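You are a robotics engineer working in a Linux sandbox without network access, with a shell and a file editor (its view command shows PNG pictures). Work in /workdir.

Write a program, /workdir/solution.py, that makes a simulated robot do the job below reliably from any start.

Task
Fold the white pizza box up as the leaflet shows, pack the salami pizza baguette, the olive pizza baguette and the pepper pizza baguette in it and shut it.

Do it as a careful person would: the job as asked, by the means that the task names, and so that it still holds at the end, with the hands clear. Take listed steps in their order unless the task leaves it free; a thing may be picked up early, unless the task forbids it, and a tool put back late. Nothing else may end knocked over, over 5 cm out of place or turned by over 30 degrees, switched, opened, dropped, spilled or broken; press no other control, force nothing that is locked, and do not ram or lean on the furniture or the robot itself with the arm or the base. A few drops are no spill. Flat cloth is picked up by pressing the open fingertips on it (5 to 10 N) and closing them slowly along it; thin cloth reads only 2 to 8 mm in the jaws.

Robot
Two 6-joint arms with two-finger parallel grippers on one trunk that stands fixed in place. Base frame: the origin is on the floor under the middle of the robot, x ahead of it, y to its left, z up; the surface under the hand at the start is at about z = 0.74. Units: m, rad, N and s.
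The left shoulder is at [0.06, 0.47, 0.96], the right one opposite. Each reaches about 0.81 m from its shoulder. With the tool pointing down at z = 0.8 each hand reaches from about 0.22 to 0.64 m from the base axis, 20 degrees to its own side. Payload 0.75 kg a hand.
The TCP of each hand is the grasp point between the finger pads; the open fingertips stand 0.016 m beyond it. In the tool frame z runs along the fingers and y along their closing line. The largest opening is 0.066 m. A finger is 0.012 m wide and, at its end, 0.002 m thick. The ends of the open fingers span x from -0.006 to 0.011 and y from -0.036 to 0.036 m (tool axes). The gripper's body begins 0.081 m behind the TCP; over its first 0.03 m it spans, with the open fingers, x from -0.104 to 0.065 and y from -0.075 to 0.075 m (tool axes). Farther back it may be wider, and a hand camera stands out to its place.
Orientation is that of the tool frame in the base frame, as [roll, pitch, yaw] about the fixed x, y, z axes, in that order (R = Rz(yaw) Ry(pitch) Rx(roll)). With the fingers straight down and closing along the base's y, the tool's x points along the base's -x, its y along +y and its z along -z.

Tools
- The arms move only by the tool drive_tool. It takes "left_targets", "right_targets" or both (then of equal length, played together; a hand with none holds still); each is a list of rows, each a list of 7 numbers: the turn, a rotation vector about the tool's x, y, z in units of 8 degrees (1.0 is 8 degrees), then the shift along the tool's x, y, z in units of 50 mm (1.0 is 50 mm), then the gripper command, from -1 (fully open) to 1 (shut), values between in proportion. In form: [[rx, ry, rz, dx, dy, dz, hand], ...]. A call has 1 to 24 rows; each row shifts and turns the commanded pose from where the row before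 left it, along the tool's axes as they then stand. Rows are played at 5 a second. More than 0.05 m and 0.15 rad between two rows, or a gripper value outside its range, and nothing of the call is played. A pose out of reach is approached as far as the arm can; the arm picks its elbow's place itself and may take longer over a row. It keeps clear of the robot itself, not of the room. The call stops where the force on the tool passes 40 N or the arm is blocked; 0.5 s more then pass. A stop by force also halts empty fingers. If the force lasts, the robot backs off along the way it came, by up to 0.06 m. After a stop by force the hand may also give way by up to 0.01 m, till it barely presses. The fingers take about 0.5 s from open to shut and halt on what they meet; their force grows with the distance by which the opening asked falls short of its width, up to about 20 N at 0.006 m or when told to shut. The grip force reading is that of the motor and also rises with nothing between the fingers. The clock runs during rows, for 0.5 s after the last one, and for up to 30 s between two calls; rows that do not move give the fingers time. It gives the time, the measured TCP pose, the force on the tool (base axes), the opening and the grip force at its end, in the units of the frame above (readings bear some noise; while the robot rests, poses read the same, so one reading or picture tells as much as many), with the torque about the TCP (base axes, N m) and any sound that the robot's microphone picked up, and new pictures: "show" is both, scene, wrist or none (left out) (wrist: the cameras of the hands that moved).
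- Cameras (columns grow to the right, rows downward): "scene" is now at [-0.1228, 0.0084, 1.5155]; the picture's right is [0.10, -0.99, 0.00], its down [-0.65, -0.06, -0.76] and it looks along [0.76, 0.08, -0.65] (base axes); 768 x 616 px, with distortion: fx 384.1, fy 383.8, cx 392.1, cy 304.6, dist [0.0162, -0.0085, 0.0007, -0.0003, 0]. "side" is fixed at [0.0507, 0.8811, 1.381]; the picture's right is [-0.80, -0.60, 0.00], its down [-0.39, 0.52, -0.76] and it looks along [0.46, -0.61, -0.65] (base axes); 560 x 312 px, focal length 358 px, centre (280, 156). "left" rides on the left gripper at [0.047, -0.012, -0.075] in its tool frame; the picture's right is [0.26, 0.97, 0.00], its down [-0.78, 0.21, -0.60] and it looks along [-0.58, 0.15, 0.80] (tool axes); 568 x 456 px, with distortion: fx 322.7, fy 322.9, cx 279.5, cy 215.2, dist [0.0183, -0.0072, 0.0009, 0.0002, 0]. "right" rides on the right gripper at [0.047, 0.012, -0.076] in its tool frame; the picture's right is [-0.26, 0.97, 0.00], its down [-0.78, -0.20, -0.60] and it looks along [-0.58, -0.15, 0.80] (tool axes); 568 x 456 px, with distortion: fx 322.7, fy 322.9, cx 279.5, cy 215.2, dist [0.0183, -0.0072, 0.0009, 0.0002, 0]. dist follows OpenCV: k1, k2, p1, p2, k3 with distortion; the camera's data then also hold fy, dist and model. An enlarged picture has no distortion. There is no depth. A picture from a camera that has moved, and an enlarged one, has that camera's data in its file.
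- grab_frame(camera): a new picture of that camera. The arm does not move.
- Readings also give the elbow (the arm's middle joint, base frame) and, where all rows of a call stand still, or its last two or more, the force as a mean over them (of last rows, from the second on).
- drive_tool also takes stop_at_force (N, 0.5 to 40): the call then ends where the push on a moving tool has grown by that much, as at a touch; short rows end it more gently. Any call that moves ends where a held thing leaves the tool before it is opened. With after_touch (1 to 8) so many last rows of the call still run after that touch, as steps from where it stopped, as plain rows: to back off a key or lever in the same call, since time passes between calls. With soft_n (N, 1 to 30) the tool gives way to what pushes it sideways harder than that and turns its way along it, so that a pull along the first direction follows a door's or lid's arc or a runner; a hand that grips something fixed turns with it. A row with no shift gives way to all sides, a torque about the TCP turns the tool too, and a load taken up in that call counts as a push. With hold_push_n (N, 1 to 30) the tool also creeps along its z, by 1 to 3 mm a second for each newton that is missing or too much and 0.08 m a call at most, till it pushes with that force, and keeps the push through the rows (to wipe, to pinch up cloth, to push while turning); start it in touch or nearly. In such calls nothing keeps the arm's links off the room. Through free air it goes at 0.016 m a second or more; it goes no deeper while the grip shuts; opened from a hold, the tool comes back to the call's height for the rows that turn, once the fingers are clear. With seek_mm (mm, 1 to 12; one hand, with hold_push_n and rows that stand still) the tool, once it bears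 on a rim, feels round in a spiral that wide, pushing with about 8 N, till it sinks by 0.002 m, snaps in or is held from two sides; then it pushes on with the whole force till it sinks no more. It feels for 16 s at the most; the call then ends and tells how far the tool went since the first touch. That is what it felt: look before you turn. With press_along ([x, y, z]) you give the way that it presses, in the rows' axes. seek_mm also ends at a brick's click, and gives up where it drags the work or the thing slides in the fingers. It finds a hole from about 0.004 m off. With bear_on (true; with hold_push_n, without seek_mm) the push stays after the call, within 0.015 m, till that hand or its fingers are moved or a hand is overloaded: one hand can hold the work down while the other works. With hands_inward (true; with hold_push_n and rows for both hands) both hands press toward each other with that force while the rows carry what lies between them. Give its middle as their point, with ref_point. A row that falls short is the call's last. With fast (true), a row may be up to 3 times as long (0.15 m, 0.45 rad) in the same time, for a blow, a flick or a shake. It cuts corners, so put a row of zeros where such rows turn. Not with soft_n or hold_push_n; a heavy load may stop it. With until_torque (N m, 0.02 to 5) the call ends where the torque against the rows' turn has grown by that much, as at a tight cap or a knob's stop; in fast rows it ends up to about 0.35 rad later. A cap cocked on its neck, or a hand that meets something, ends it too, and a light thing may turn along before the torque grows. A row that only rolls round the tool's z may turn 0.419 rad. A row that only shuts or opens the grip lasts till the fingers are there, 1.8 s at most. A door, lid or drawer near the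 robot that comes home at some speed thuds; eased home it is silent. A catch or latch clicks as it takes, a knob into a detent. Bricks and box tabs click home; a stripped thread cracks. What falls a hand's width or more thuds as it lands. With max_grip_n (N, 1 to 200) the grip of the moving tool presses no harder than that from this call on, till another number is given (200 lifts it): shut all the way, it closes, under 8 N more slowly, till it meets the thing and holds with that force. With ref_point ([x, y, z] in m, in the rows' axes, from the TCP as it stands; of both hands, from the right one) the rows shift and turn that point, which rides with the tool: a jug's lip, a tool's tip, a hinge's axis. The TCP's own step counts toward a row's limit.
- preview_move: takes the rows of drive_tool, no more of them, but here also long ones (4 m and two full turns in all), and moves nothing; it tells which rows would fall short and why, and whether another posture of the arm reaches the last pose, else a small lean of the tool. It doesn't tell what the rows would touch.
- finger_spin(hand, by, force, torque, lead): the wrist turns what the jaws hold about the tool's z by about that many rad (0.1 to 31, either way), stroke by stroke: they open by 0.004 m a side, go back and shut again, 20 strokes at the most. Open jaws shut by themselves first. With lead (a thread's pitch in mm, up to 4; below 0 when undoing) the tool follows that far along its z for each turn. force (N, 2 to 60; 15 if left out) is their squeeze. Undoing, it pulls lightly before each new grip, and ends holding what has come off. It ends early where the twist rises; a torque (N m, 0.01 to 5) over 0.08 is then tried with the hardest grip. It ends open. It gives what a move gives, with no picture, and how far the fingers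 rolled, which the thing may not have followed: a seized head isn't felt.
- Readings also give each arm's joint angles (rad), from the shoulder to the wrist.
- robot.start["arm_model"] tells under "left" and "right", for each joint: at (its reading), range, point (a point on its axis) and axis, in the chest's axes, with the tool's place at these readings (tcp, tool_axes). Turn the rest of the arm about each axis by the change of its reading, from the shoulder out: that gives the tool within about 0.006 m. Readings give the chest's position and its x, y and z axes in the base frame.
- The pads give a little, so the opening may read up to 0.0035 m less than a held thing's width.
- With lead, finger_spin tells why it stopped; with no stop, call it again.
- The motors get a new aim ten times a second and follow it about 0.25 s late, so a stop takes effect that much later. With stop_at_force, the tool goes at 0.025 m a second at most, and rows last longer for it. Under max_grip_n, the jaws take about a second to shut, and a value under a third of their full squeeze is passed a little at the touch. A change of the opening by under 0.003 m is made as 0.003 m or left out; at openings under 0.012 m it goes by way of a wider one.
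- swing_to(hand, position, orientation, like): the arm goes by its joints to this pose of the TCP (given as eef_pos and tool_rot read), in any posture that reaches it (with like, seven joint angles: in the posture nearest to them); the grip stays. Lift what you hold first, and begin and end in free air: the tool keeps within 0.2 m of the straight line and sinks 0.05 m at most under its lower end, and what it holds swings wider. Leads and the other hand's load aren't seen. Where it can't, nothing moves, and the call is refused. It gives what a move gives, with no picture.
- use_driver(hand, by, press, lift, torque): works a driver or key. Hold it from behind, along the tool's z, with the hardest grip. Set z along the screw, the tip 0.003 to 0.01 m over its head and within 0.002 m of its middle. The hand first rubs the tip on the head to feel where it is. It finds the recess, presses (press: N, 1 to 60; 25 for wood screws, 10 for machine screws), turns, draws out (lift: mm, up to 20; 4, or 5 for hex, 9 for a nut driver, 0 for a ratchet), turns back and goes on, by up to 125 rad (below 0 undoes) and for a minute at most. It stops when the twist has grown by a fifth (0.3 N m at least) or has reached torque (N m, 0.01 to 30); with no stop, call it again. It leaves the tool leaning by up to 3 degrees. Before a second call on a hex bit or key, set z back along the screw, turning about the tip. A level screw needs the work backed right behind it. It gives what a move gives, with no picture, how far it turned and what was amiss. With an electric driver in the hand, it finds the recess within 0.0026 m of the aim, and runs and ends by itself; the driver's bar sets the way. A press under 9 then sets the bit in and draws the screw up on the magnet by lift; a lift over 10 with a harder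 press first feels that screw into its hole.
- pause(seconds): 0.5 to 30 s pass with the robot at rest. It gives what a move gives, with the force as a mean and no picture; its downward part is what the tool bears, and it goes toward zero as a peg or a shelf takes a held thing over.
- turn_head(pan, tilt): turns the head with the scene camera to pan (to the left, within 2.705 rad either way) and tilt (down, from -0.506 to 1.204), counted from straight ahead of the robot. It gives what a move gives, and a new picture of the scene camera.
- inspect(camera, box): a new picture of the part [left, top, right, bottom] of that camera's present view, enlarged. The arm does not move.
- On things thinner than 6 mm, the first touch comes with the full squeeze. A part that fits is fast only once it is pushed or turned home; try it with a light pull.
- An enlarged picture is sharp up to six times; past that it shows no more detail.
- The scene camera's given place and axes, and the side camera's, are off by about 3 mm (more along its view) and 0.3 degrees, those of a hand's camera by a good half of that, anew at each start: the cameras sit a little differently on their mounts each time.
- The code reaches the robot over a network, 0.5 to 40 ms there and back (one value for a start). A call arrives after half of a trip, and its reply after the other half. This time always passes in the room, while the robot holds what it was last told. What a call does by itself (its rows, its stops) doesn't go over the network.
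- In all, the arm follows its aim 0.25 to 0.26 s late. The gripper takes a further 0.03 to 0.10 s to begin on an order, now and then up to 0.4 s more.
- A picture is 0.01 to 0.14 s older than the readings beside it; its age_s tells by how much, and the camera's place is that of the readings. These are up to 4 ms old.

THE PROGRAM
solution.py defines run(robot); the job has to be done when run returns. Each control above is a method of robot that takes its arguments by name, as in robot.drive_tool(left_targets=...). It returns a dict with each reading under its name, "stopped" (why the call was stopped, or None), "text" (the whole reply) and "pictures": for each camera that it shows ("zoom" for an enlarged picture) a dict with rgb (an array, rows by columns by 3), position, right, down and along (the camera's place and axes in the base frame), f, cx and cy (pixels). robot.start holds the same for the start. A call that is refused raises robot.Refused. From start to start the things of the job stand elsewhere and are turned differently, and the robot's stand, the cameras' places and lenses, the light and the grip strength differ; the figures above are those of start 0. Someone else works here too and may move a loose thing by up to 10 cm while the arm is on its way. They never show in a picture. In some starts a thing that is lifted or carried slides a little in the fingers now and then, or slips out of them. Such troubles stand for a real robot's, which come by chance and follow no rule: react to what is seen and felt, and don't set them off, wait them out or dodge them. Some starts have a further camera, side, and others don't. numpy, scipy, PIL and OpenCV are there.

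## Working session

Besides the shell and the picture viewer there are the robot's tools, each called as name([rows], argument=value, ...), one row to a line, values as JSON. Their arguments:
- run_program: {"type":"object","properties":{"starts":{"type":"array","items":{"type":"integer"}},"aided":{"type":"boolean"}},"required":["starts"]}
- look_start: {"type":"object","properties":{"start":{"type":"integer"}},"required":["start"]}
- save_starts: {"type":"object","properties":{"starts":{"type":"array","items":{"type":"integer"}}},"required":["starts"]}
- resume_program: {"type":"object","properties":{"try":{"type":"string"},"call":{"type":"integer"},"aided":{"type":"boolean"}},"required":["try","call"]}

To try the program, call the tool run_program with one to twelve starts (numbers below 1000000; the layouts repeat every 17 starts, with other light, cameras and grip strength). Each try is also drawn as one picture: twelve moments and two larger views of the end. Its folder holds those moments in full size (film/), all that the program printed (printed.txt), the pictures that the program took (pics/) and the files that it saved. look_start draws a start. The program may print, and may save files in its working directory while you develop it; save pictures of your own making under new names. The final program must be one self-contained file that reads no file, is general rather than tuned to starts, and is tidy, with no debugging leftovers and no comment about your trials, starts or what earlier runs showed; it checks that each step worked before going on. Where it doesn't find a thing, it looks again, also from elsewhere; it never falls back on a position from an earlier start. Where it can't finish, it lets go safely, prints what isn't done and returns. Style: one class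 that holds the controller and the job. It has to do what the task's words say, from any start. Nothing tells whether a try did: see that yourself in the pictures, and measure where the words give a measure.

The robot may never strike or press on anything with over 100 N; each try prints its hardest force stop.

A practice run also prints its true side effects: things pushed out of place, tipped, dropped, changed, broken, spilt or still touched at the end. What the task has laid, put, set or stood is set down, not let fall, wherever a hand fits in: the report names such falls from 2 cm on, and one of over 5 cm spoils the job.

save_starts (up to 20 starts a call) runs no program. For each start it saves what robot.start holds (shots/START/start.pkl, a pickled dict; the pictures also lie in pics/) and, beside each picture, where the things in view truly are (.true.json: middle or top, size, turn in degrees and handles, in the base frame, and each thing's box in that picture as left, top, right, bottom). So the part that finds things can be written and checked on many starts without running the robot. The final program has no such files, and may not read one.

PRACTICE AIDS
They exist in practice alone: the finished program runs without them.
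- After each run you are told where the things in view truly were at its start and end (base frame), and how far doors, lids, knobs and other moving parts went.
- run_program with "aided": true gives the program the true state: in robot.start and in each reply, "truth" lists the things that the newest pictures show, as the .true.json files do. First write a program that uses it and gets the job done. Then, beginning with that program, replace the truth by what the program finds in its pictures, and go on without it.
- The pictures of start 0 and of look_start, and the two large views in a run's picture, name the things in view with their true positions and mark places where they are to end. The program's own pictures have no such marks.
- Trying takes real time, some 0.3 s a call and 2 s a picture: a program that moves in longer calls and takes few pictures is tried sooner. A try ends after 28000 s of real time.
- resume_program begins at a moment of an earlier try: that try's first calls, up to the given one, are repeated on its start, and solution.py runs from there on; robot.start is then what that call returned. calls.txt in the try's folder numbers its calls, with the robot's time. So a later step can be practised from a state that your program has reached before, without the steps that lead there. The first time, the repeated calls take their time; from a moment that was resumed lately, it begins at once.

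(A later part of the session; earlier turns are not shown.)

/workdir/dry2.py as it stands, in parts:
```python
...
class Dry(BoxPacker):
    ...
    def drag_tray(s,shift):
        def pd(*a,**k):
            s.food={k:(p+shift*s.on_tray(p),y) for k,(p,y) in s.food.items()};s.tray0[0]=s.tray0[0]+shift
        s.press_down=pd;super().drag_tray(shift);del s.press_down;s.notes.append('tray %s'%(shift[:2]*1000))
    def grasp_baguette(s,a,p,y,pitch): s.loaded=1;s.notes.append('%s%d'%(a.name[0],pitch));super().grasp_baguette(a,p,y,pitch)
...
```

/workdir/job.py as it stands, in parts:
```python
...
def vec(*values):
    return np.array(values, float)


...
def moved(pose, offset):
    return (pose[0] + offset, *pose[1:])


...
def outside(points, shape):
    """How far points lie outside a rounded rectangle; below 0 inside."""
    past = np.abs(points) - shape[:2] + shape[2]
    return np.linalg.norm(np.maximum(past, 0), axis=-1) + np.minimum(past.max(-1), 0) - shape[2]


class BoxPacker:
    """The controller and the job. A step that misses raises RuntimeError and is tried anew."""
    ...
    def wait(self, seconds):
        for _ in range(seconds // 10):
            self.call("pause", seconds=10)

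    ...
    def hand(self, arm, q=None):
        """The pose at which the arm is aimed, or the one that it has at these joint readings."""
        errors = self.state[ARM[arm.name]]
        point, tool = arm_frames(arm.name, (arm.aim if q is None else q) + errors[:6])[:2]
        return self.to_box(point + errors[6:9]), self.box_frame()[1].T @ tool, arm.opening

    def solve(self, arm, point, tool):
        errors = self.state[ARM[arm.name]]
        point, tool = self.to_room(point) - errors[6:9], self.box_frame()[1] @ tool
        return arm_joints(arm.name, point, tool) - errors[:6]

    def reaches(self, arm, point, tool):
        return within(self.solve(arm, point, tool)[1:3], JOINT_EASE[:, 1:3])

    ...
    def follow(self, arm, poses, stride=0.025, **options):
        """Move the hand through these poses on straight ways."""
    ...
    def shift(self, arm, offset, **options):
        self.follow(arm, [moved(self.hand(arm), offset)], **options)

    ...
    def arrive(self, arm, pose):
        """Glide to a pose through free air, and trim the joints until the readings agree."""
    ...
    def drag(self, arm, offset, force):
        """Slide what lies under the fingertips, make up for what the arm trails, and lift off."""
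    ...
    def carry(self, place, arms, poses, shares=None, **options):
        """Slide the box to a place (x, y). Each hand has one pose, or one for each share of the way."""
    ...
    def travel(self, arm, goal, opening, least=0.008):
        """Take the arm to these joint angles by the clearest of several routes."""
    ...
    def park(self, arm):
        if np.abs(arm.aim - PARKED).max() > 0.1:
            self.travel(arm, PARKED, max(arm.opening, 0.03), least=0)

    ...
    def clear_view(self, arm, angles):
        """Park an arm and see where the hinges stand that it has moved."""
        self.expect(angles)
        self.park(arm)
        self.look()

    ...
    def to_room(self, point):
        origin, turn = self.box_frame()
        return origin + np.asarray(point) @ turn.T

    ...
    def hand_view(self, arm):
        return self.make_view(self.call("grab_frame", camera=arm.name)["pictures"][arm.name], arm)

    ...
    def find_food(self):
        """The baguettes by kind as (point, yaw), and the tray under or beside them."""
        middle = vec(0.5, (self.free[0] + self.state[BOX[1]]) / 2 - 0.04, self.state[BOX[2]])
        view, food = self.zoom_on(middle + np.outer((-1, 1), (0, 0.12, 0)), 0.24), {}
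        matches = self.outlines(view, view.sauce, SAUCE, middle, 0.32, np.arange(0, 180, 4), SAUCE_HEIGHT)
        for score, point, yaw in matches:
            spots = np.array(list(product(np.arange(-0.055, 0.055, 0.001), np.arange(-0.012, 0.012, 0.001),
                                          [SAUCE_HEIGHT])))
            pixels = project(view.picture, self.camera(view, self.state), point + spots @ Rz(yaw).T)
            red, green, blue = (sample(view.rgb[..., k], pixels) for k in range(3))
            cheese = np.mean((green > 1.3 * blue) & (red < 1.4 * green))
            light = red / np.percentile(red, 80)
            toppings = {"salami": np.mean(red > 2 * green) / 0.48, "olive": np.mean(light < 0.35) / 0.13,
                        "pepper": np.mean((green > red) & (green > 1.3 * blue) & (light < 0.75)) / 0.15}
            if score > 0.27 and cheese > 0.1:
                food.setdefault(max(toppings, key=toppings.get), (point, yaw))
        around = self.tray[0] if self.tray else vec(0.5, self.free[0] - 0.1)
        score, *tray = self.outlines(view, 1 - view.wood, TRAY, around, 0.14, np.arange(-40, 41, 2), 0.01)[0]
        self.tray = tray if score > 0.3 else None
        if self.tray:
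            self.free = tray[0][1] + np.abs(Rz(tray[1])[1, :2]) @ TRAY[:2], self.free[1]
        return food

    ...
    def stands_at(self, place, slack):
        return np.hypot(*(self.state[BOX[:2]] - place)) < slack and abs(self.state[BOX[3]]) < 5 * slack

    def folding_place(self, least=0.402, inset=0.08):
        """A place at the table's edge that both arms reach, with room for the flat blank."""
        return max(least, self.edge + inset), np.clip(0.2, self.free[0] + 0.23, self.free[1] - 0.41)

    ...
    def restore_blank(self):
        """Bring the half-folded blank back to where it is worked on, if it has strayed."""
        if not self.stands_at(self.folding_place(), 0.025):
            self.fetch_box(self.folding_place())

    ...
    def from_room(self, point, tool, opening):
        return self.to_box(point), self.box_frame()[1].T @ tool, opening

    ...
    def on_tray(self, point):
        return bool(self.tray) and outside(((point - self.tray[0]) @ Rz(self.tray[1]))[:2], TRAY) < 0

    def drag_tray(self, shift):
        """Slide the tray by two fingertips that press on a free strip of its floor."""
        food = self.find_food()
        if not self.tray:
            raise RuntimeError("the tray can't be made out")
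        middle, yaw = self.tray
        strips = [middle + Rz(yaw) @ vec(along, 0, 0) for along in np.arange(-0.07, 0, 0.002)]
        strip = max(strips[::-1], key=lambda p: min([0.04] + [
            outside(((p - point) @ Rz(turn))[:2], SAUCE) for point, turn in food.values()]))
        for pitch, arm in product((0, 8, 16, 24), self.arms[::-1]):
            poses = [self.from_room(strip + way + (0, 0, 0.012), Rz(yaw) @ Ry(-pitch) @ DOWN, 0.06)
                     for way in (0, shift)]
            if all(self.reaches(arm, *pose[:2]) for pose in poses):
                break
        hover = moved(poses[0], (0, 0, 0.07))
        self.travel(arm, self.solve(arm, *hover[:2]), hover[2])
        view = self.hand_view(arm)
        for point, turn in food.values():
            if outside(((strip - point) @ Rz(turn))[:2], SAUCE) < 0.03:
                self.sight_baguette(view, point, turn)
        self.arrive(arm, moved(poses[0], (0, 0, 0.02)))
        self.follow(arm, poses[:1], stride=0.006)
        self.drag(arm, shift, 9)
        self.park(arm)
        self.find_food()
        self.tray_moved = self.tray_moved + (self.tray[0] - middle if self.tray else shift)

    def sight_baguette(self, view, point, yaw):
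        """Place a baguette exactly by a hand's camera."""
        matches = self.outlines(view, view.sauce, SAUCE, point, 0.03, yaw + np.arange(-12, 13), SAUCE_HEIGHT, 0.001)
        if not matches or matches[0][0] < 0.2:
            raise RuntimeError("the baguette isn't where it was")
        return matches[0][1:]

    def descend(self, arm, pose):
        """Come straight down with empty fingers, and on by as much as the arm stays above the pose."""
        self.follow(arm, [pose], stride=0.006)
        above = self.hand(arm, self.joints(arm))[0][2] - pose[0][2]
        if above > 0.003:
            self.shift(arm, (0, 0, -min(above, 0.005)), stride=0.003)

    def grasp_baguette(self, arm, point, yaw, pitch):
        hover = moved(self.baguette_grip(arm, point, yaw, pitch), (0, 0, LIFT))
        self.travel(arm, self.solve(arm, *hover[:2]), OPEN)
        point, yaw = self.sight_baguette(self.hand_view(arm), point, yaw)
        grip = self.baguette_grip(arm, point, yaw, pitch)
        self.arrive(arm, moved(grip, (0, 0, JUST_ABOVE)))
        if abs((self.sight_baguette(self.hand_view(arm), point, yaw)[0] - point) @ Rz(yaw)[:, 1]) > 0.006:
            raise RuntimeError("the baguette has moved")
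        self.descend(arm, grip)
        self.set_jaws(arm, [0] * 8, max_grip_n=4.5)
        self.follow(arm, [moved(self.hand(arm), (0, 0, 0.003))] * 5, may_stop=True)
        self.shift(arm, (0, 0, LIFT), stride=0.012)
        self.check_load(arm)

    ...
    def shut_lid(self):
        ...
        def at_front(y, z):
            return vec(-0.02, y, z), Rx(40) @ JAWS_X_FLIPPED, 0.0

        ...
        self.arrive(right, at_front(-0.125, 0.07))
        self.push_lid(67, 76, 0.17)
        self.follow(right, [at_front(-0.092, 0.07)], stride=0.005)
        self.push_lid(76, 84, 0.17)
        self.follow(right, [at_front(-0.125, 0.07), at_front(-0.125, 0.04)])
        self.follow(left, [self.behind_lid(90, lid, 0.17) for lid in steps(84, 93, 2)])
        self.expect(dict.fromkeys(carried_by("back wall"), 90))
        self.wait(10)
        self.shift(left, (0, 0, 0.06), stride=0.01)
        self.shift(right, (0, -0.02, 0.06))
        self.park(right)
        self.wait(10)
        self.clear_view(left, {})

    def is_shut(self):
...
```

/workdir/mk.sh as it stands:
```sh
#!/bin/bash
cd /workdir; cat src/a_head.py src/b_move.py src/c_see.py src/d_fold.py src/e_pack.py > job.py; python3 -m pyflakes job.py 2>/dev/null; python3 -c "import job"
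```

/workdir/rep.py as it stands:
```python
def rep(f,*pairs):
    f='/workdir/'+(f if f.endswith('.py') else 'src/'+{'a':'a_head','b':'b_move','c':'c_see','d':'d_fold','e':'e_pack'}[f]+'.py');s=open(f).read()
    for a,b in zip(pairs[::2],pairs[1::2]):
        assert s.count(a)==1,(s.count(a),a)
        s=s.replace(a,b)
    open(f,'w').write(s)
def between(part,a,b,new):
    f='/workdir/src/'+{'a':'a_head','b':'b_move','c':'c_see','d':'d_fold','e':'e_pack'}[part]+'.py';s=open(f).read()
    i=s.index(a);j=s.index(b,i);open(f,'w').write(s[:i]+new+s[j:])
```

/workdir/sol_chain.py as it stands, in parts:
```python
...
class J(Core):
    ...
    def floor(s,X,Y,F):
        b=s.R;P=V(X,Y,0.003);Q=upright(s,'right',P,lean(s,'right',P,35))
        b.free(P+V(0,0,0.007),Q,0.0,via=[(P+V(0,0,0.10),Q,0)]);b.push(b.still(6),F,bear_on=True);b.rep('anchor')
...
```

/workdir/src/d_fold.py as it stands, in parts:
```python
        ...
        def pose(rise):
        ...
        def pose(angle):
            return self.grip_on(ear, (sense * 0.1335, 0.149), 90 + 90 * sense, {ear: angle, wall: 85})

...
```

```bash
cd /workdir && for s in 86 87 88 89 91 92 93 94 95 96; do echo -n "$s "; grep "LOOK" runs/078_start$s/log.txt | tail -1 | sed 's/.*err//' | cut -c1-200; done; for s in 74 75 76 77 78 79 80 81 82 84 85; do echo -n "$s "; grep "LOOK" runs/077_start$s/log.txt | tail -1 | sed 's/.*BW/BW/' | cut -c1-200; done; sed -n '/== 15/,$p' runs/078_start94/log.txt | cut -c1-150 | tail -42
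```

```text
86  [0.3 0.8] -0.2 |NS 88/? FS 90/? NB 91/90 FB 91/? NF 93/? FF 94/? FW 85/? WT 87/? IW 91/? BW 90/90 LID 90/? NW 75/? FWi 87/? FL 72/? 
87  [ 2.2 -0.2] -0.5 |NS 88/? FS 90/? NB 89/90 FB 83/? NF 93/? FF 93/? FW 84/? WT 88/? IW 89/? BW 92/? LID 88/? NW 75/? FWi 113/? FL 71/? 
88  [5.2 6.1] 0.5 |NS 88/? FS 90/? NB 87/? FB 86/? NF 91/? FF 91/? FW 82/? WT 86/? IW 91/? BW 92/? LID 88/? NW 75/? FWi 119/? FL 72/? 
89  [-3.6  4.9] -0.5 |NS 90/? FS 88/? NB 90/90 FB 87/? NF 92/? FF 92/? FW 83/? WT 88/? IW 90/? BW 91/90 LID 88/? NW 90/? FWi 88/? FL 83/? 
91  [2.  3.5] 0.1 |NS 87/? FS 91/? NB 85/91 FB 89/? NF 92/? FF 93/? FW 84/? WT 89/? IW 88/? BW 93/? LID 87/? NW 53/? FWi 88/? FL 76/? 
92  [0.1 4.1] -0.1 |NS 88/? FS 90/? NB 90/90 FB 90/? NF 92/? FF 93/? FW 84/? WT 87/? IW 90/? BW 93/? LID 87/? NW 90/? FWi 83/? FL 90/? 
93  [ 2.6 -2.5] 0.3 |NS 88/? FS 90/? NB 90/90 FB 89/? NF 96/? FF 97/? FW 87/? WT 87/? IW 87/? BW 89/? LID 90/? NW 75/? FWi 88/? FL 72/? 
94  [-2.1  5. ] -0.1 |NS 91/? FS 88/? NB 89/? FB 89/? NF 95/? FF 94/? FW 86/? WT 85/? IW 91/? BW 90/? LID 89/? NW 78/? FWi 113/? FL 71/? 
95  [-2.1  5.8] 0.2 |NS 91/? FS 88/? NB 86/90 FB 88/90 NF 92/? FF 91/? FW 82/? WT 89/? IW 90/? BW 92/90 LID 87/? NW 90/? FWi 87/? FL 90/? 
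96  [2.1 1.4] -0.5 |NS 89/? FS 90/? NB 90/91 FB 91/? NF 93/? FF 93/? FW 84/? WT 87/? IW 91/? BW 90/89 LID 90/? NW 74/? FWi 99/? FL 109/? 
74 BW 90/? LID 90/? NW 75/? FWi 84/? FL 68/? 
75 BW 93/? LID 88/? NW 90/? FWi 86/? FL 77/? 
76 BW 93/? LID 86/? NW 90/? FWi 89/? FL 90/? 
77 BW 90/? LID 90/? NW 75/? FWi 80/? FL 72/? 
78 BW 90/89 LID 89/? NW 90/? FWi 88/? FL 90/? 
79 BW 92/? LID 87/? NW 90/? FWi 88/? FL 90/? 
80 BW 90/? LID 90/? NW 90/? FWi 89/? FL 90/? 
81 BW 90/? LID 90/? NW 74/? FWi 114/? FL 76/? 
82 BW 88/? LID 92/? NW 75/? FWi 120/? FL 70/? 
84 BW 89/? LID 92/? NW 90/? FWi 87/? FL 89/? 
85 BW 92/? LID 87/? NW 90/? FWi 86/? FL 89/? 
 622  1521       . l 18 at [ -1.  304.1 136. ] off [-1.   2.6 -1. ] 0.6° w 0.0/0 F [2. 1. 3.] 
 623  1521     LOOK ok 0.90 (0.3s) box [420. 174.] 0.5 err [-0.8  3.8] -0.2 |NS 90/90 FS 89/? NB 89/88 FB 89/? NF 95/90 FF 95/90 FW 87/90 WT 85/91 IW 
 624  1521     HAND left FAIL 0.40 (1.4s) tip moved [0. 0. 0.] joints [ 0.5  0.   0.1 -1.6 -2.1 -0.5] base [-6.8  1.7  1.2]
 625  1523       . l 1 at [  1.1 305.5 136.1] off [ 1.1  4.  -0.8] 0.6° w 0.0/0 F [-6. -4.  4.] 
 626  1525       . l 5 at [ -0.1 261.4 128.8] off [-0.1  1.9 -2.3] 0.4° w 0.0/0 F [ 6.  5. -6.] 
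 627  1526       . l 1 at [ -0.6 260.8 130.7] off [-0.6  1.3 -0.5] 0.2° w 0.0/0 F [ 5.  5. -7.] 
 628  1529      . l 14 at [  0.1  74.2 136.6] off [0.1 1.2 2. ] 0.6° w 0.0/0 F [-6.  4.  2.] 
 629  1531      . r 4 at [-106.5  -47.3   28.7] off [3.3 3.5 3.7] 0.8° w 2.8/0 F [ 7. 11. -1.] max_grip_n
 629  1531    push_lid 25 38 0.09
 630  1532       . l 5 at [  2.7  60.2 131.5] off [2.7 5.1 6.6] 1.1° w 0.0/0 F [-6. 10.  8.] 
 630  1532    let_go right 0.024 0.09
 631  1534       . r 3 at [-106.8  -48.    28. ] off [3.  2.8 3. ] 0.6° w 23.9/24 F [ 4.  6. -4.] max_grip_n
 632  1535       . r 4 at [-114.9 -115.    82.1] off [ 0.2  1.7 -4.1] 0.5° w 23.9/24 F [ 4.  7. -6.] 
 633  1537     . r 6 at [ -21.1 -131.6   35.2] off [-1.1 -1.6 -4.8] 0.6° w 0.0/0 F [-7. -9.  4.] 
 634  1538     . r 4 at [ -17.7 -119.    26.4] off [ 2.3 -5.  -8.6] 1.1° w 0.0/0 F [ -9. -15.   4.] 
 635  1539     . r 1 at [ -23.8 -116.    27. ] off [-3.8 -2.  -8. ] 1.0° w 0.0/0 F [ 3.  1. -6.] 
 636  1540     . r 1 at [ -22.4 -113.3   33.1] off [-2.4  0.7 -1.9] 0.5° w 0.0/0 F [-1. -3. -4.] 
 637  1541     . r 1 at [ -17.9 -112.2   37.8] off [2.1 1.8 2.8] 0.4° w 0.0/0 F [-4. -5. -4.] 
 637  1541   push_lid 38 45 0.09
 638  1542      . l 3 at [  1.6  48.6 124.9] off [1.6 2.2 6.8] 1.1° w 0.0/0 F [-6.  9.  9.] 
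 638  1542   push_lid 45 51 0.09
 639  1543      . l 2 at [  1.4  40.5 119.6] off [1.4 0.8 8.2] 1.0° w 0.0/0 F [ 1.  1. 12.] 
 639  1543   push_lid 51 57 0.09
 640  1544      . l 2 at [ -2.   34.3 107. ] off [-2.   0.5  2.9] 0.5° w 0.0/0 F [ 2. -1.  5.] 
 641  1546     . l 10 at [ -3.3 -46.8 124.1] off [-3.3  1.2  2.1] 0.3° w 0.0/0 F [-6.  7.  2.] 
 642  1547     . r 1 at [ -20.2 -120.8   42.5] off [-0.2  4.2  2.5] 0.6° w 0.0/0 F [ 8.  9. -6.] 
 643  1549     . r 4 at [ -19.7 -121.7   71.1] off [0.3 3.3 1.1] 0.6° w 0.0/0 F [-2. -1. -5.] 
 644  1549     . r 1 at [ -18.9 -120.1   75.9] off [1.1 4.9 5.9] 0.9° w 0.0/0 F [ 6.  9. -6.] 
 645  1550     . r 1 at [ -19.7 -123.8   71.2] off [0.3 1.2 1.2] 0.4° w 0.0/0 F [ 8. 10. -4.] 
 646  1551     . r 1 at [ -20.8 -125.8   70. ] off [-0.8 -0.8  0. ] 0.4° w 0.0/0 F [ 8. 10. -5.] 
 646  1551   push_lid 67 76 0.17
 647  1552      . l 3 at [ -1.7 -57.   99.3] off [-1.7  0.2  2.4] 0.4° w 0.0/0 F [-6.  6.  4.] 
 648  1554     . r 7 at [-19.8 -95.   68.3] off [ 0.2 -3.  -1.7] 0.6° w 0.0/0 F [ -8. -13.   2.] 
 648  1554   push_lid 76 84 0.17
 649  1555      . l 3 at [  0.7 -63.2  77.2] off [ 0.7 -1.1  3.6] 0.7° w 0.0/0 F [-3.  3.  5.] 
 650  1557     . r 4 at [ -21.9 -126.1   38.9] off [-1.9 -1.1 -1.1] 0.5° w 0.0/0 F [-8. -9.  4.] 
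 651  1558     . l 5 at [ -1.  -64.5  49.7] off [-1.  -1.   2.7] 0.2° w 0.0/0 F [-6.  5.  6.] 
 653  1570     . l 6 at [ -3.3 -64.2 107. ] off [-3.3 -0.7  0. ] 0.4° w 0.0/0 F [ 1.  0. -6.] 
 654  1572     . r 3 at [ -20.8 -146.    99.5] off [-0.8 -1.  -0.5] 0.1° w 0.0/0 F [ 8.  8. -4.] 
 656  1578     . r 27 at [-118.  -763.6  315.2] off [-0.1  1.7  1.6] 0.4° w 30.1/30 F [ 8. -4.  4.] 
 658  1594     . l 23 at [-107.1  440.3  311.9] off [0.7 2.2 1.2] 0.3° w 29.1/30 F [ 2.  0. -4.] 
 664  1594   LOOK ok 0.60 (2.6s) box [420. 178.] -1.1 err [-2.1  5. ] -0.1 |NS 91/? FS 88/? NB 89/? FB 89/? NF 95/? FF 94/? FW 86/? WT 85/? IW 91/? BW
```

View /workdir/runs/078_start94/film.png

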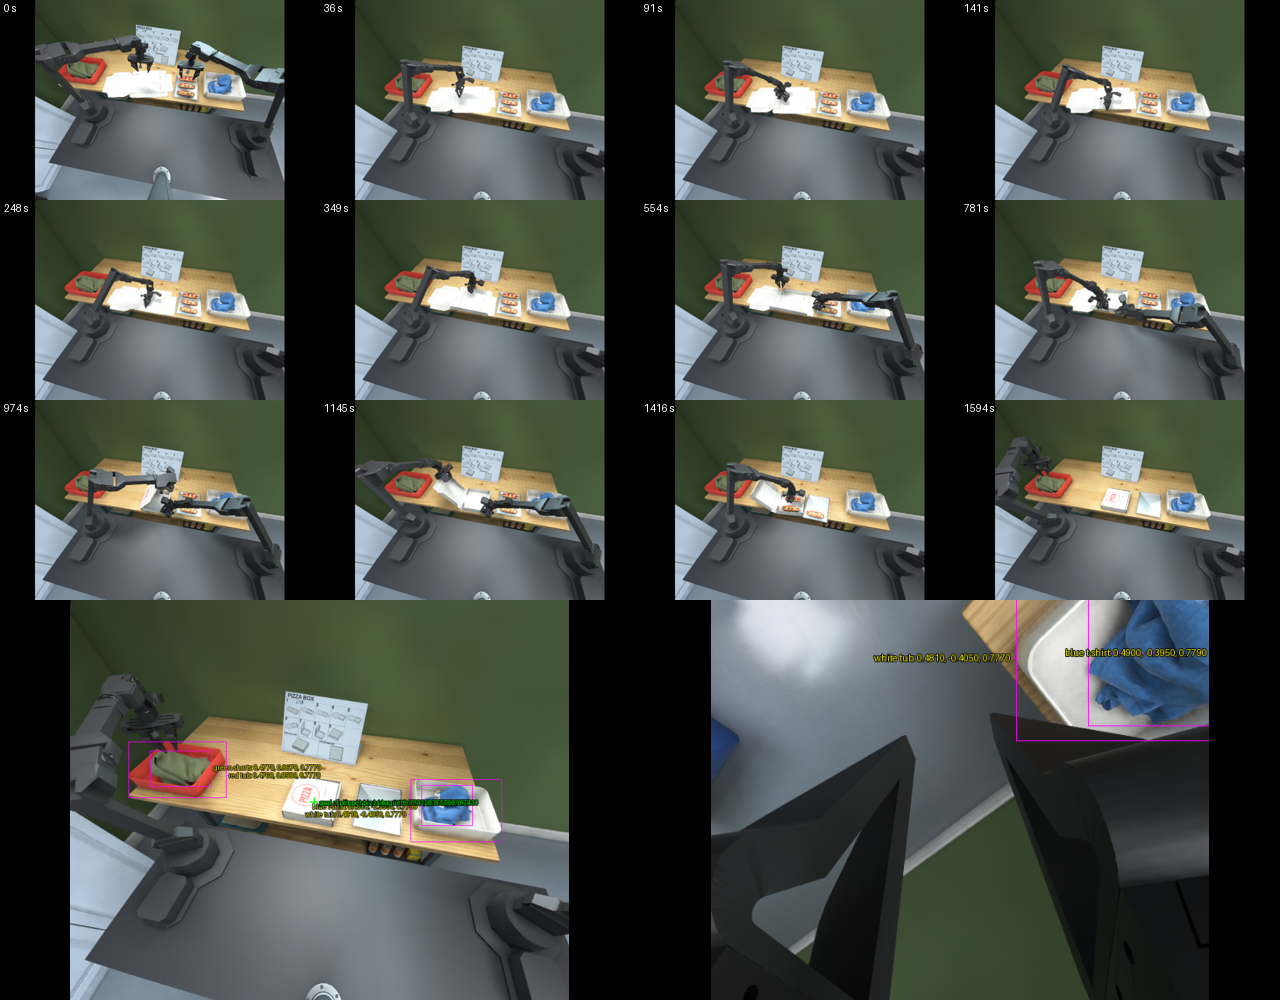

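```bash
cd /workdir && cat > e1.py <<'E'
from rep import rep,between
between('e','    def drag_tray(self, shift):','    def sight_baguette','''    def tray_stroke(self, shift, food):
        """The arm, its pose on a free strip of the tray's floor, and as much of a shift as it reaches."""
        middle, yaw = self.tray
        strips = middle + np.outer(np.arange(0, -0.08, -0.002), Rz(yaw)[:, 0])
        room = np.min([np.full(len(strips), 0.04)]
                      + [outside(((strips - point) @ Rz(turn))[:, :2], SAUCE) for point, turn in food], 0)
        for share, strip, pitch, arm in product((1, 0.7, 0.4), strips[room > room.max() - 0.0005],
                                                (0, 8, 16, 24), self.arms[::-1]):
            poses = [self.from_room(strip + way + (0, 0, 0.012), Rz(yaw) @ Ry(-pitch) @ DOWN, 0.06)
                     for way in (0, share * shift)]
            if all(self.reaches(arm, *pose[:2]) for pose in poses):
                return arm, poses[0], share * shift
        raise RuntimeError("the tray is out of reach")

    def drag_tray(self, shift):
        """Slide the tray by two fingertips that press on its floor."""
        food = self.find_food().values()
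        if not self.tray:
            raise RuntimeError("the tray can't be made out")
        middle, (arm, pose, shift) = self.tray[0], self.tray_stroke(shift, food)
        hover = moved(pose, (0, 0, 0.07))
        self.travel(arm, self.solve(arm, *hover[:2]), hover[2])
        view = self.hand_view(arm)
        for point, yaw in food:
            if outside(((self.to_room(pose[0]) - point) @ Rz(yaw))[:2], SAUCE) < 0.03:
                self.check_unmoved(view, point, yaw, 0.012)
        self.arrive(arm, moved(pose, (0, 0, 0.02)))
        self.follow(arm, [pose], stride=0.006)
        self.drag(arm, shift, 9)
        self.park(arm)
        self.find_food()
        self.tray_moved = self.tray_moved + (self.tray[0] - middle if self.tray else shift)

''')
rep('e','''    def descend(self, arm, pose):''','''    def check_unmoved(self, view, point, yaw, slack):
        if abs((self.sight_baguette(view, point, yaw)[0] - point) @ Rz(yaw)[:, 1]) > slack:
            raise RuntimeError("a baguette has moved")

    def descend(self, arm, pose):''',
'''        if abs((self.sight_baguette(self.hand_view(arm), point, yaw)[0] - point) @ Rz(yaw)[:, 1]) > 0.006:
            raise RuntimeError("the baguette has moved")
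''','''        self.check_unmoved(self.hand_view(arm), point, yaw, 0.006)
''',
'''        self.shift(left, (0, 0, 0.06), stride=0.01)
        self.shift(right, (0, -0.02, 0.06))
        self.park(right)
        self.wait(10)
        self.clear_view(left, {})
''','''        self.shift(left, (0, 0, 0.035), stride=0.01)
        self.follow(right, [at_front(-0.114, 0.035)], stride=0.005)
        self.square_back_wall()
        self.shift(right, (0, -0.02, 0.06))
        self.park(right)
        self.wait(10)
        self.clear_view(left, {})

    def square_back_wall(self):
        """Push the back wall upright, which slides the lid fully to the front."""
        tool = self.hand(self.left)[1]
        above, behind, pushed = ((vec(0, y, z), tool, 0.0) for y, z in ((0.135, 0.085), (0.13, 0.038), (0.099, 0.038)))
        self.follow(self.left, [above, behind])
        self.follow(self.left, [pushed], stride=0.004)
        self.wait(10)
        self.follow(self.left, [behind, above])
''')
rep('c',"TRAY, around, 0.14,","TRAY, around, 0.22,")
E
grep -n "def between" -A8 rep.py; grep -h "SIGHT" runs/078_*/log.txt | sed 's/.*moved//' | awk '{printf "%s;", $0} END{print ""}' | cut -c1-2500
```

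```text
7:def between(part,a,b,new):
8-    f='/workdir/src/'+{'a':'a_head','b':'b_move','c':'c_see','d':'d_fold','e':'e_pack'}[part]+'.py';s=open(f).read()
9-    i=s.index(a);j=s.index(b,i);open(f,'w').write(s[:i]+new+s[j:])
 [4. 5. 0.] -2; [4. 5. 0.] 2; [0. 1. 0.] 0; [ 0. -1.  0.] 0; [ 0. -1.  0.] 0; [ 0. -1.  0.] 0; [ 0. -2. -0.] -2; [ 0. -2.  0.] 0; [-1.  0.  0.] 0; [-3.  0.  0.] -1; [-1.  1.  0.] 1; [0. 0. 0.] 0; [1. 1. 0.] 0; [ 0. -1.  0.] 0; [2. 0. 0.] -4; [-1. -1.  0.] 2; [0. 1. 0.] -1; [-2. -2.  0.] 1; [2. 3. 0.] -1; [0. 1. 0.] 1; [0. 1. 0.] -2; [1. 0. 0.] 0; [ 0.  1. -0.] 1; [ 0. -1.  0.] 0; [0. 2. 0.] 0; [-2.  3.  0.] 0; [4. 1. 0.] -2; [-1.  0.  0.] 2; [ 1. -1.  0.] 1; [-1.  1.  0.] -1; [0. 0. 0.] 2; [-1.  0.  0.] -1; [0. 1. 0.] 0; [-1.  3.  0.] 0; [1. 3. 0.] -1; [0. 1. 0.] 0; [1. 2. 0.] -1; [0. 0. 0.] 2; [1. 2. 0.] -3; [0. 1. 0.] 1; [-2.  2.  0.] -1; [-4.  2.  0.] -2; [2. 4. 0.] -2; [-1.  2.  0.] 0; [2. 3. 0.] 1; [0. 1. 0.] 0; [ 2.  3. -0.] -1; [0. 1. 0.] 0; [-2.  2.  0.] -1; [-4.  3.  0.] -1; [-2.  3.  0.] -2; [1. 1. 0.] 1; [0. 3. 0.] 1; [0. 1. 0.] 1; [ 1.  2. -0.] -2; [-1.  1.  0.] 2; [0. 2. 0.] 2; [0. 2. 0.] 0; [0. 1. 0.] 0; [0. 0. 0.] 1; [1. 1. 0.] -1; [0. 1. 0.] 1; [2. 1. 0.] 1; [-1.  0.  0.] 1; [-2.  2.  0.] 0; [-3.  3.  0.] 0; [-1. -1.  0.] 0; [1. 0. 0.] 0; [-3. -1.  0.] -1; [ 2. -1.  0.] 0; [ 0.  0. -0.] 0; [ 0. -4.  0.] 1; [-3.  1.  0.] -1; [-4. -2.  0.] 2; [2. 2. 0.] 0; [-1.  2.  0.] 1; [1. 1. 0.] 0; [1. 0. 0.] 0; [1. 5. 0.] 2; [ 0. -1.  0.] 0; [2. 2. 0.] -2; [ 1. -1.  0.] 1; [1. 3. 0.] 0; [0. 0. 0.] 1; [2. 0. 0.] -1; [0. 0. 0.] 0; [1. 1. 0.] 1; [ 1. -1.  0.] 0; [0. 2. 0.] -2; [-1. -2.  0.] 1; [1. 2. 0.] 2; [0. 0. 0.] 0; [0. 1. 0.] 0; [0. 1. 0.] 0; [ 0.  2. -0.] -2; [0. 0. 0.] 0;
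```

```bash
cd /workdir && sed -i '$d' e1.py && cat >> e1.py <<'E'
rep('e','''        self.park(arm)
        self.find_food()
        self.tray_moved''','''        self.park(arm)
        self.tray[0] = middle + shift / 2
        self.find_food()
        self.tray_moved''')
E
python3 e1.py && ./mk.sh && python3 - <<'E'
from rep import rep
rep('dry2.py','''        def pd(*a,**k):
            s.food={k:(p+shift*s.on_tray(p),y) for k,(p,y) in s.food.items()};s.tray0[0]=s.tray0[0]+shift
        s.press_down=pd;super().drag_tray(shift);del s.press_down;s.notes.append('tray %s'%(shift[:2]*1000))''',
'''        def dr(arm,shift,f):
            s.food={k:(p+shift*s.on_tray(p),y) for k,(p,y) in s.food.items()};s.tray0[0]=s.tray0[0]+shift
            s.notes.append('tray %s %s'%(arm.name[0],shift[:2]*1000));BoxPacker.drag(s,arm,shift,f)
        s.drag=dr;super().drag_tray(shift);del s.drag''')
E
python3 dry2.py | grep -v "^The box" | cut -c1-250 | sed 's/tip_blank r room -2; //; s/roll_wall l jump -2.; //; s/fold_wing l q2 -.; //; s/shut_lid hands 12; push_lid hands 14//'
```

```text
L0 rows 3490 [432. 232.] [432. 190.] [442. 127.] [442. 170.] [427. 266.] tray r [-117.  140.] l0 l0 l26 tray r [ 117. -140.] [442. 170.] [477. 170.] 
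   drag r room -35; lift_off r room -15; 
L1 rows 3274 [402. 297.] [402. 207.] [410. 192.] [410. 192.] [378. 231.] tray r [-26.  40.] l0 l10 l26 tray r [ 26. -40.] [418. 192.] 
   fold_front_ear hands 18; lower_lid r room 9; 
L2 rows 3319 [402. 244.] [402. 190.] [410. 139.] [410. 170.] [378. 218.] tray r [-86.  80.] l26 l10 l0 tray r [ 86. -80.] [418. 170.] 
   drag r room -13; lift_off r room 7; lower_lid r room 9; 
L3 rows 3366 [402. 200.] [402. 190.] [410.  65.] [410. 170.] [378.  94.] tray r [-135.   30.] l26 r18 r26 tray r [135. -30.] [418. 140.] 
   
L4 rows 3357 [402. 224.] [402. 190.] [410. 119.] [410. 170.] [378. 228.] tray r [-95. 110.] l0 l10 l26 tray r [  95. -110.] [418. 170.] 
   drag r room -13; lift_off r room 7; 
L5 rows 3390 [402. 210.] [402. 190.] [410. 105.] [410. 170.] [378. 244.] tray r [-129.  140.] l0 l10 l26 tray r [ 129. -140.] [418. 170.] 
   drag r room -19; lift_off r room 1; 
L6 rows 3414 [402. 217.] [402. 190.] [410. 112.] [410. 170.] [378. 201.] tray r [-118.   90.] l0 l10 l26 tray r [118. -90.] [418. 170.] 
   survey/travel l q2 -0; drag r room -13; lift_off r room 7; 
L7 rows 3413 [425. 284.] [425. 194.] [435. 179.] [435. 179.] [420. 268.] tray r [-102.   90.] l0 l0 l26 tray r [102. -90.] [435. 179.] [470. 179.] 
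   fold_front_ear hands 16; drag r room -22; lift_off r room -6; lower_lid r room 9; 
L8 rows 3414 [402. 206.] [402. 190.] [410. 101.] [410. 170.] [378. 210.] tray r [-98. 110.] l0 l10 l26 tray r [  98. -110.] [418. 170.] 
   raise_front/carry r jump -28; drag r room -13; lift_off r room 7; 
L9 rows 3368 [402. 220.] [402. 190.] [410. 115.] [410. 170.] [378. 194.] tray r [-84.  80.] l26 l10 l0 tray r [ 84. -80.] [418. 170.] 
   drag r room -8; lift_off r room 7; 
L10 rows 3228 [402. 334.] [402. 244.] [410. 229.] [410. 229.] [378. 258.] tray r [-31.  30.] l26 l10 l0 tray r [ 31. -30.] [418. 229.] 
   fold_front_ear hands 20; fold_wing l q2 2; descend l room 9; grasp_baguette l room 9; lower_lid r room 9; 
L11 rows 3348 [402. 211.] [402. 190.] [410. 106.] [410. 170.] [378. 215.] tray r [-105.  110.] l26 l10 l0 tray r [ 105. -110.] [418. 170.] 
   drag r room -13; lift_off r room 7; 
L12 rows 3293 [402.  95.] [375.  95.] [410. -70.] [410. 170.] [378. -71.] r0 r0 r0 [418.   5.] 
   tuck_front/travel hands 19; tuck_front hands 18; 
L13 rows 3370 [430. 272.] [430. 190.] [440. 167.] [440. 170.] [425. 246.] tray r [-69.  80.] l0 l10 l26 tray r [ 69. -80.] [475. 170.] 
   fold_front_ear hands 14; drag r room -19; lift_off r room 1; lower_lid r room 9; 
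L14 rows 3170 [402. 178.] [402. 178.] [410.  13.] [410. 170.] [378.  12.] r18 r0 r26 [418.  88.] 
   
L15 rows 3355 [402. 265.] [402. 190.] [410. 160.] [410. 170.] [378. 249.] tray r [-127.   90.] l0 l10 l26 tray r [127. -90.] [418. 170.] 
   drag r room -24; lift_off r room -6; lower_lid r room 9; 
L16 rows 3254 [402. 200.] [402. 190.] [410.  57.] [410. 170.] [378.  56.] tray r [-16.   0.] r26 r10 r26 [418. 132.] 
   
```

```bash
cd /workdir && cat > e1.py <<'E'
from rep import rep,between
rep('d','''        if rise < 20:
            self.restore_blank()
        y = self''','''        y = self''','''        if rise < 20:
            beside = moved''','''        if rise < 20:
            if not self.stands_at(self.folding_place(), 0.01):
                self.carry(self.folding_place(), [left], [held])
            beside = moved''')
E
python3 e1.py && ./mk.sh && python3 dry2.py 10 3 | grep -v "^The box" | cut -c1-250; for s in 86 87 88 89 90 91 92 93 94 95 96 100; do sed -n '/== 5/,/== 6/p' runs/078_start$s/log.txt | grep -m1 LOOK | cut -c1-70;  done; grep -B8 -A3 "passed its limit" runs/078_start92/log.txt | cut -c1-170; awk 'length>118' job.py | wc -l; wc job.py
```

```text
L10 rows 3228 [402. 334.] [402. 244.] [410. 229.] [410. 229.] [378. 258.] tray r [-31.  30.] l26 l10 l0 tray r [ 31. -30.] [418. 229.] 
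   tip_blank r room -2; roll_wall l jump -23; fold_front_ear hands 20; fold_wing l q2 2; descend l room 9; grasp_baguette l room 9; lower_lid r room 9; shut_lid hands 12; push_lid hands 14
L3 rows 3366 [402. 200.] [402. 190.] [410.  65.] [410. 170.] [378.  94.] tray r [-135.   30.] l26 r18 r26 tray r [135. -30.] [418. 140.] 
   roll_wall l jump -22; fold_wing l q2 -1; shut_lid hands 12; push_lid hands 14
 266   713      LOOK ok 0.89 (0.2s) box [404. 302.] 1.3 err [-1.2 -1.6
 272   754      LOOK ok 0.91 (0.2s) box [406. 245.] -0.0 err [ 1.4 -2.
 252   698      LOOK ok 0.99 (0.2s) box [388. 219.] 3.6 err [3.9 2. ] 
 264   716      LOOK ok 0.85 (0.2s) box [406. 241.] 0.3 err [-1.9  1.7
 290   785      LOOK ok 0.84 (0.2s) box [406. 218.] -0.1 err [-2.6  1.
 259   705      LOOK ok 0.97 (0.2s) box [411. 220.] -2.1 err [0.3 0.3]
 267   730      LOOK ok 0.95 (0.2s) box [433. 295.] -1.6 err [-1.3  0.
 262   706      LOOK ok 0.98 (0.2s) box [406. 209.] -0.1 err [ 0.9 -1.
 270   726      LOOK ok 0.98 (0.2s) box [394. 223.] -0.3 err [-2.3  2.
 240   671      LOOK ok 0.93 (0.2s) box [414. 349.] -0.4 err [-1.1  1.
 249   700      LOOK ok 0.98 (0.2s) box [397. 219.] 2.1 err [ 1.5 -1.1
 246   688      LOOK ok 0.94 (0.2s) box [400. 279.] -1.5 err [-2.9  2.
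  64   148      . l 21 at [-129.   -33.7   74.2] off [1.  1.  1.2] 0.4° w 59.7/60 F [ 2. -0.  4.] 
  65   148    LOOK ok 0.99 (0.2s) box [497. 285.] -14.5 err [-1.4  0.3] -0.0 |NS 31/31 
  66   148    HAND left ok 1.00 (1.3s) tip moved [-0.  -0.   0.2] joints [ 0.1  0.1  0.1 -0.3  0.5  2.8] base [ 1.2 -0.1  1.5]
  67   150      . l 1 at [-130.1  -34.8   72.7] off [-0.1 -0.1 -0.3] 0.1° w 59.7/60 F [-2.  2.  3.] 
  68   152      . l 6 at [-129.4  -35.6    8.4] off [ 0.6 -0.8  0.4] 0.2° w 59.7/60 F [ 1. -1.  4.] 
  68   152   press_down left 10
  69   152      . l 1 at [-129.9  -35.6    6.5] off [ 0.1 -0.8  0.5] 0.2° w 59.7/60 F [ 1. -1.  4.] 
  70   155      . l 10 at [-127.5  -36.3    3.2] off [ 2.5 -1.6 -2.8] 0.9° w 59.3/60 F [-1.  0. 11.] hold_push_n
  71   156     text: stopped in row 5 (left hand): the force on the tool passed its limit at 40 N (the readings are from after the stop); the commanded pose is now the me
  71   156     . l 14 at [-124.2  -36.1    3.6] off [0. 0. 0.] 0.0° w 41.8/13 F [-2.  1.  3.] hold_push_n max_grip_n
  71   156   roll_wall near -0.0347 0
  72   158      text: stopped in row 4 (left hand): the held thing left the tool; the commanded pose is now the measured one ['stopped in row 4 (left hand): the held thin
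2
 1677  9876 85629 job.py
```

```bash
cd /workdir && sed -i 's/if not self.stands_at(self.folding_place(), 0.01):\n                self.carry/X/' src/d_fold.py && python3 - <<'E'
from rep import rep
rep('d','''            if not self.stands_at(self.folding_place(), 0.01):
                self.carry(self.folding_place(), [left], [held])''','''            if not self.stands_at(self.folding_place(), 0.013):
                self.carry(self.folding_place(), [left], [held])''')
rep('e','''        above, behind, pushed = ((vec(0, y, z), tool, 0.0) for y, z in ((0.135, 0.085), (0.13, 0.038), (0.099, 0.038)))
        self.follow(self.left, [above, behind])
        self.follow(self.left, [pushed], stride=0.004)
''','''        above, behind = (vec(0, 0.135, 0.085), tool, 0.0), (vec(0, 0.13, 0.038), tool, 0.0)
        self.follow(self.left, [above, behind])
        self.shift(self.left, (0, -0.031, 0), stride=0.004)
''')
E
./mk.sh; awk 'length>116 {print FILENAME": "FNR": "length}' job.py; python3 -m pyflakes job.py 2>&1 | head; mkdir -p src_ctx16a && cp src/* src_ctx16a/; cp job.py solution.py
```

```text
job.py: 1270: 118
job.py: 1277: 119
job.py: 1531: 117
python3.13: No module named pyflakes
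```

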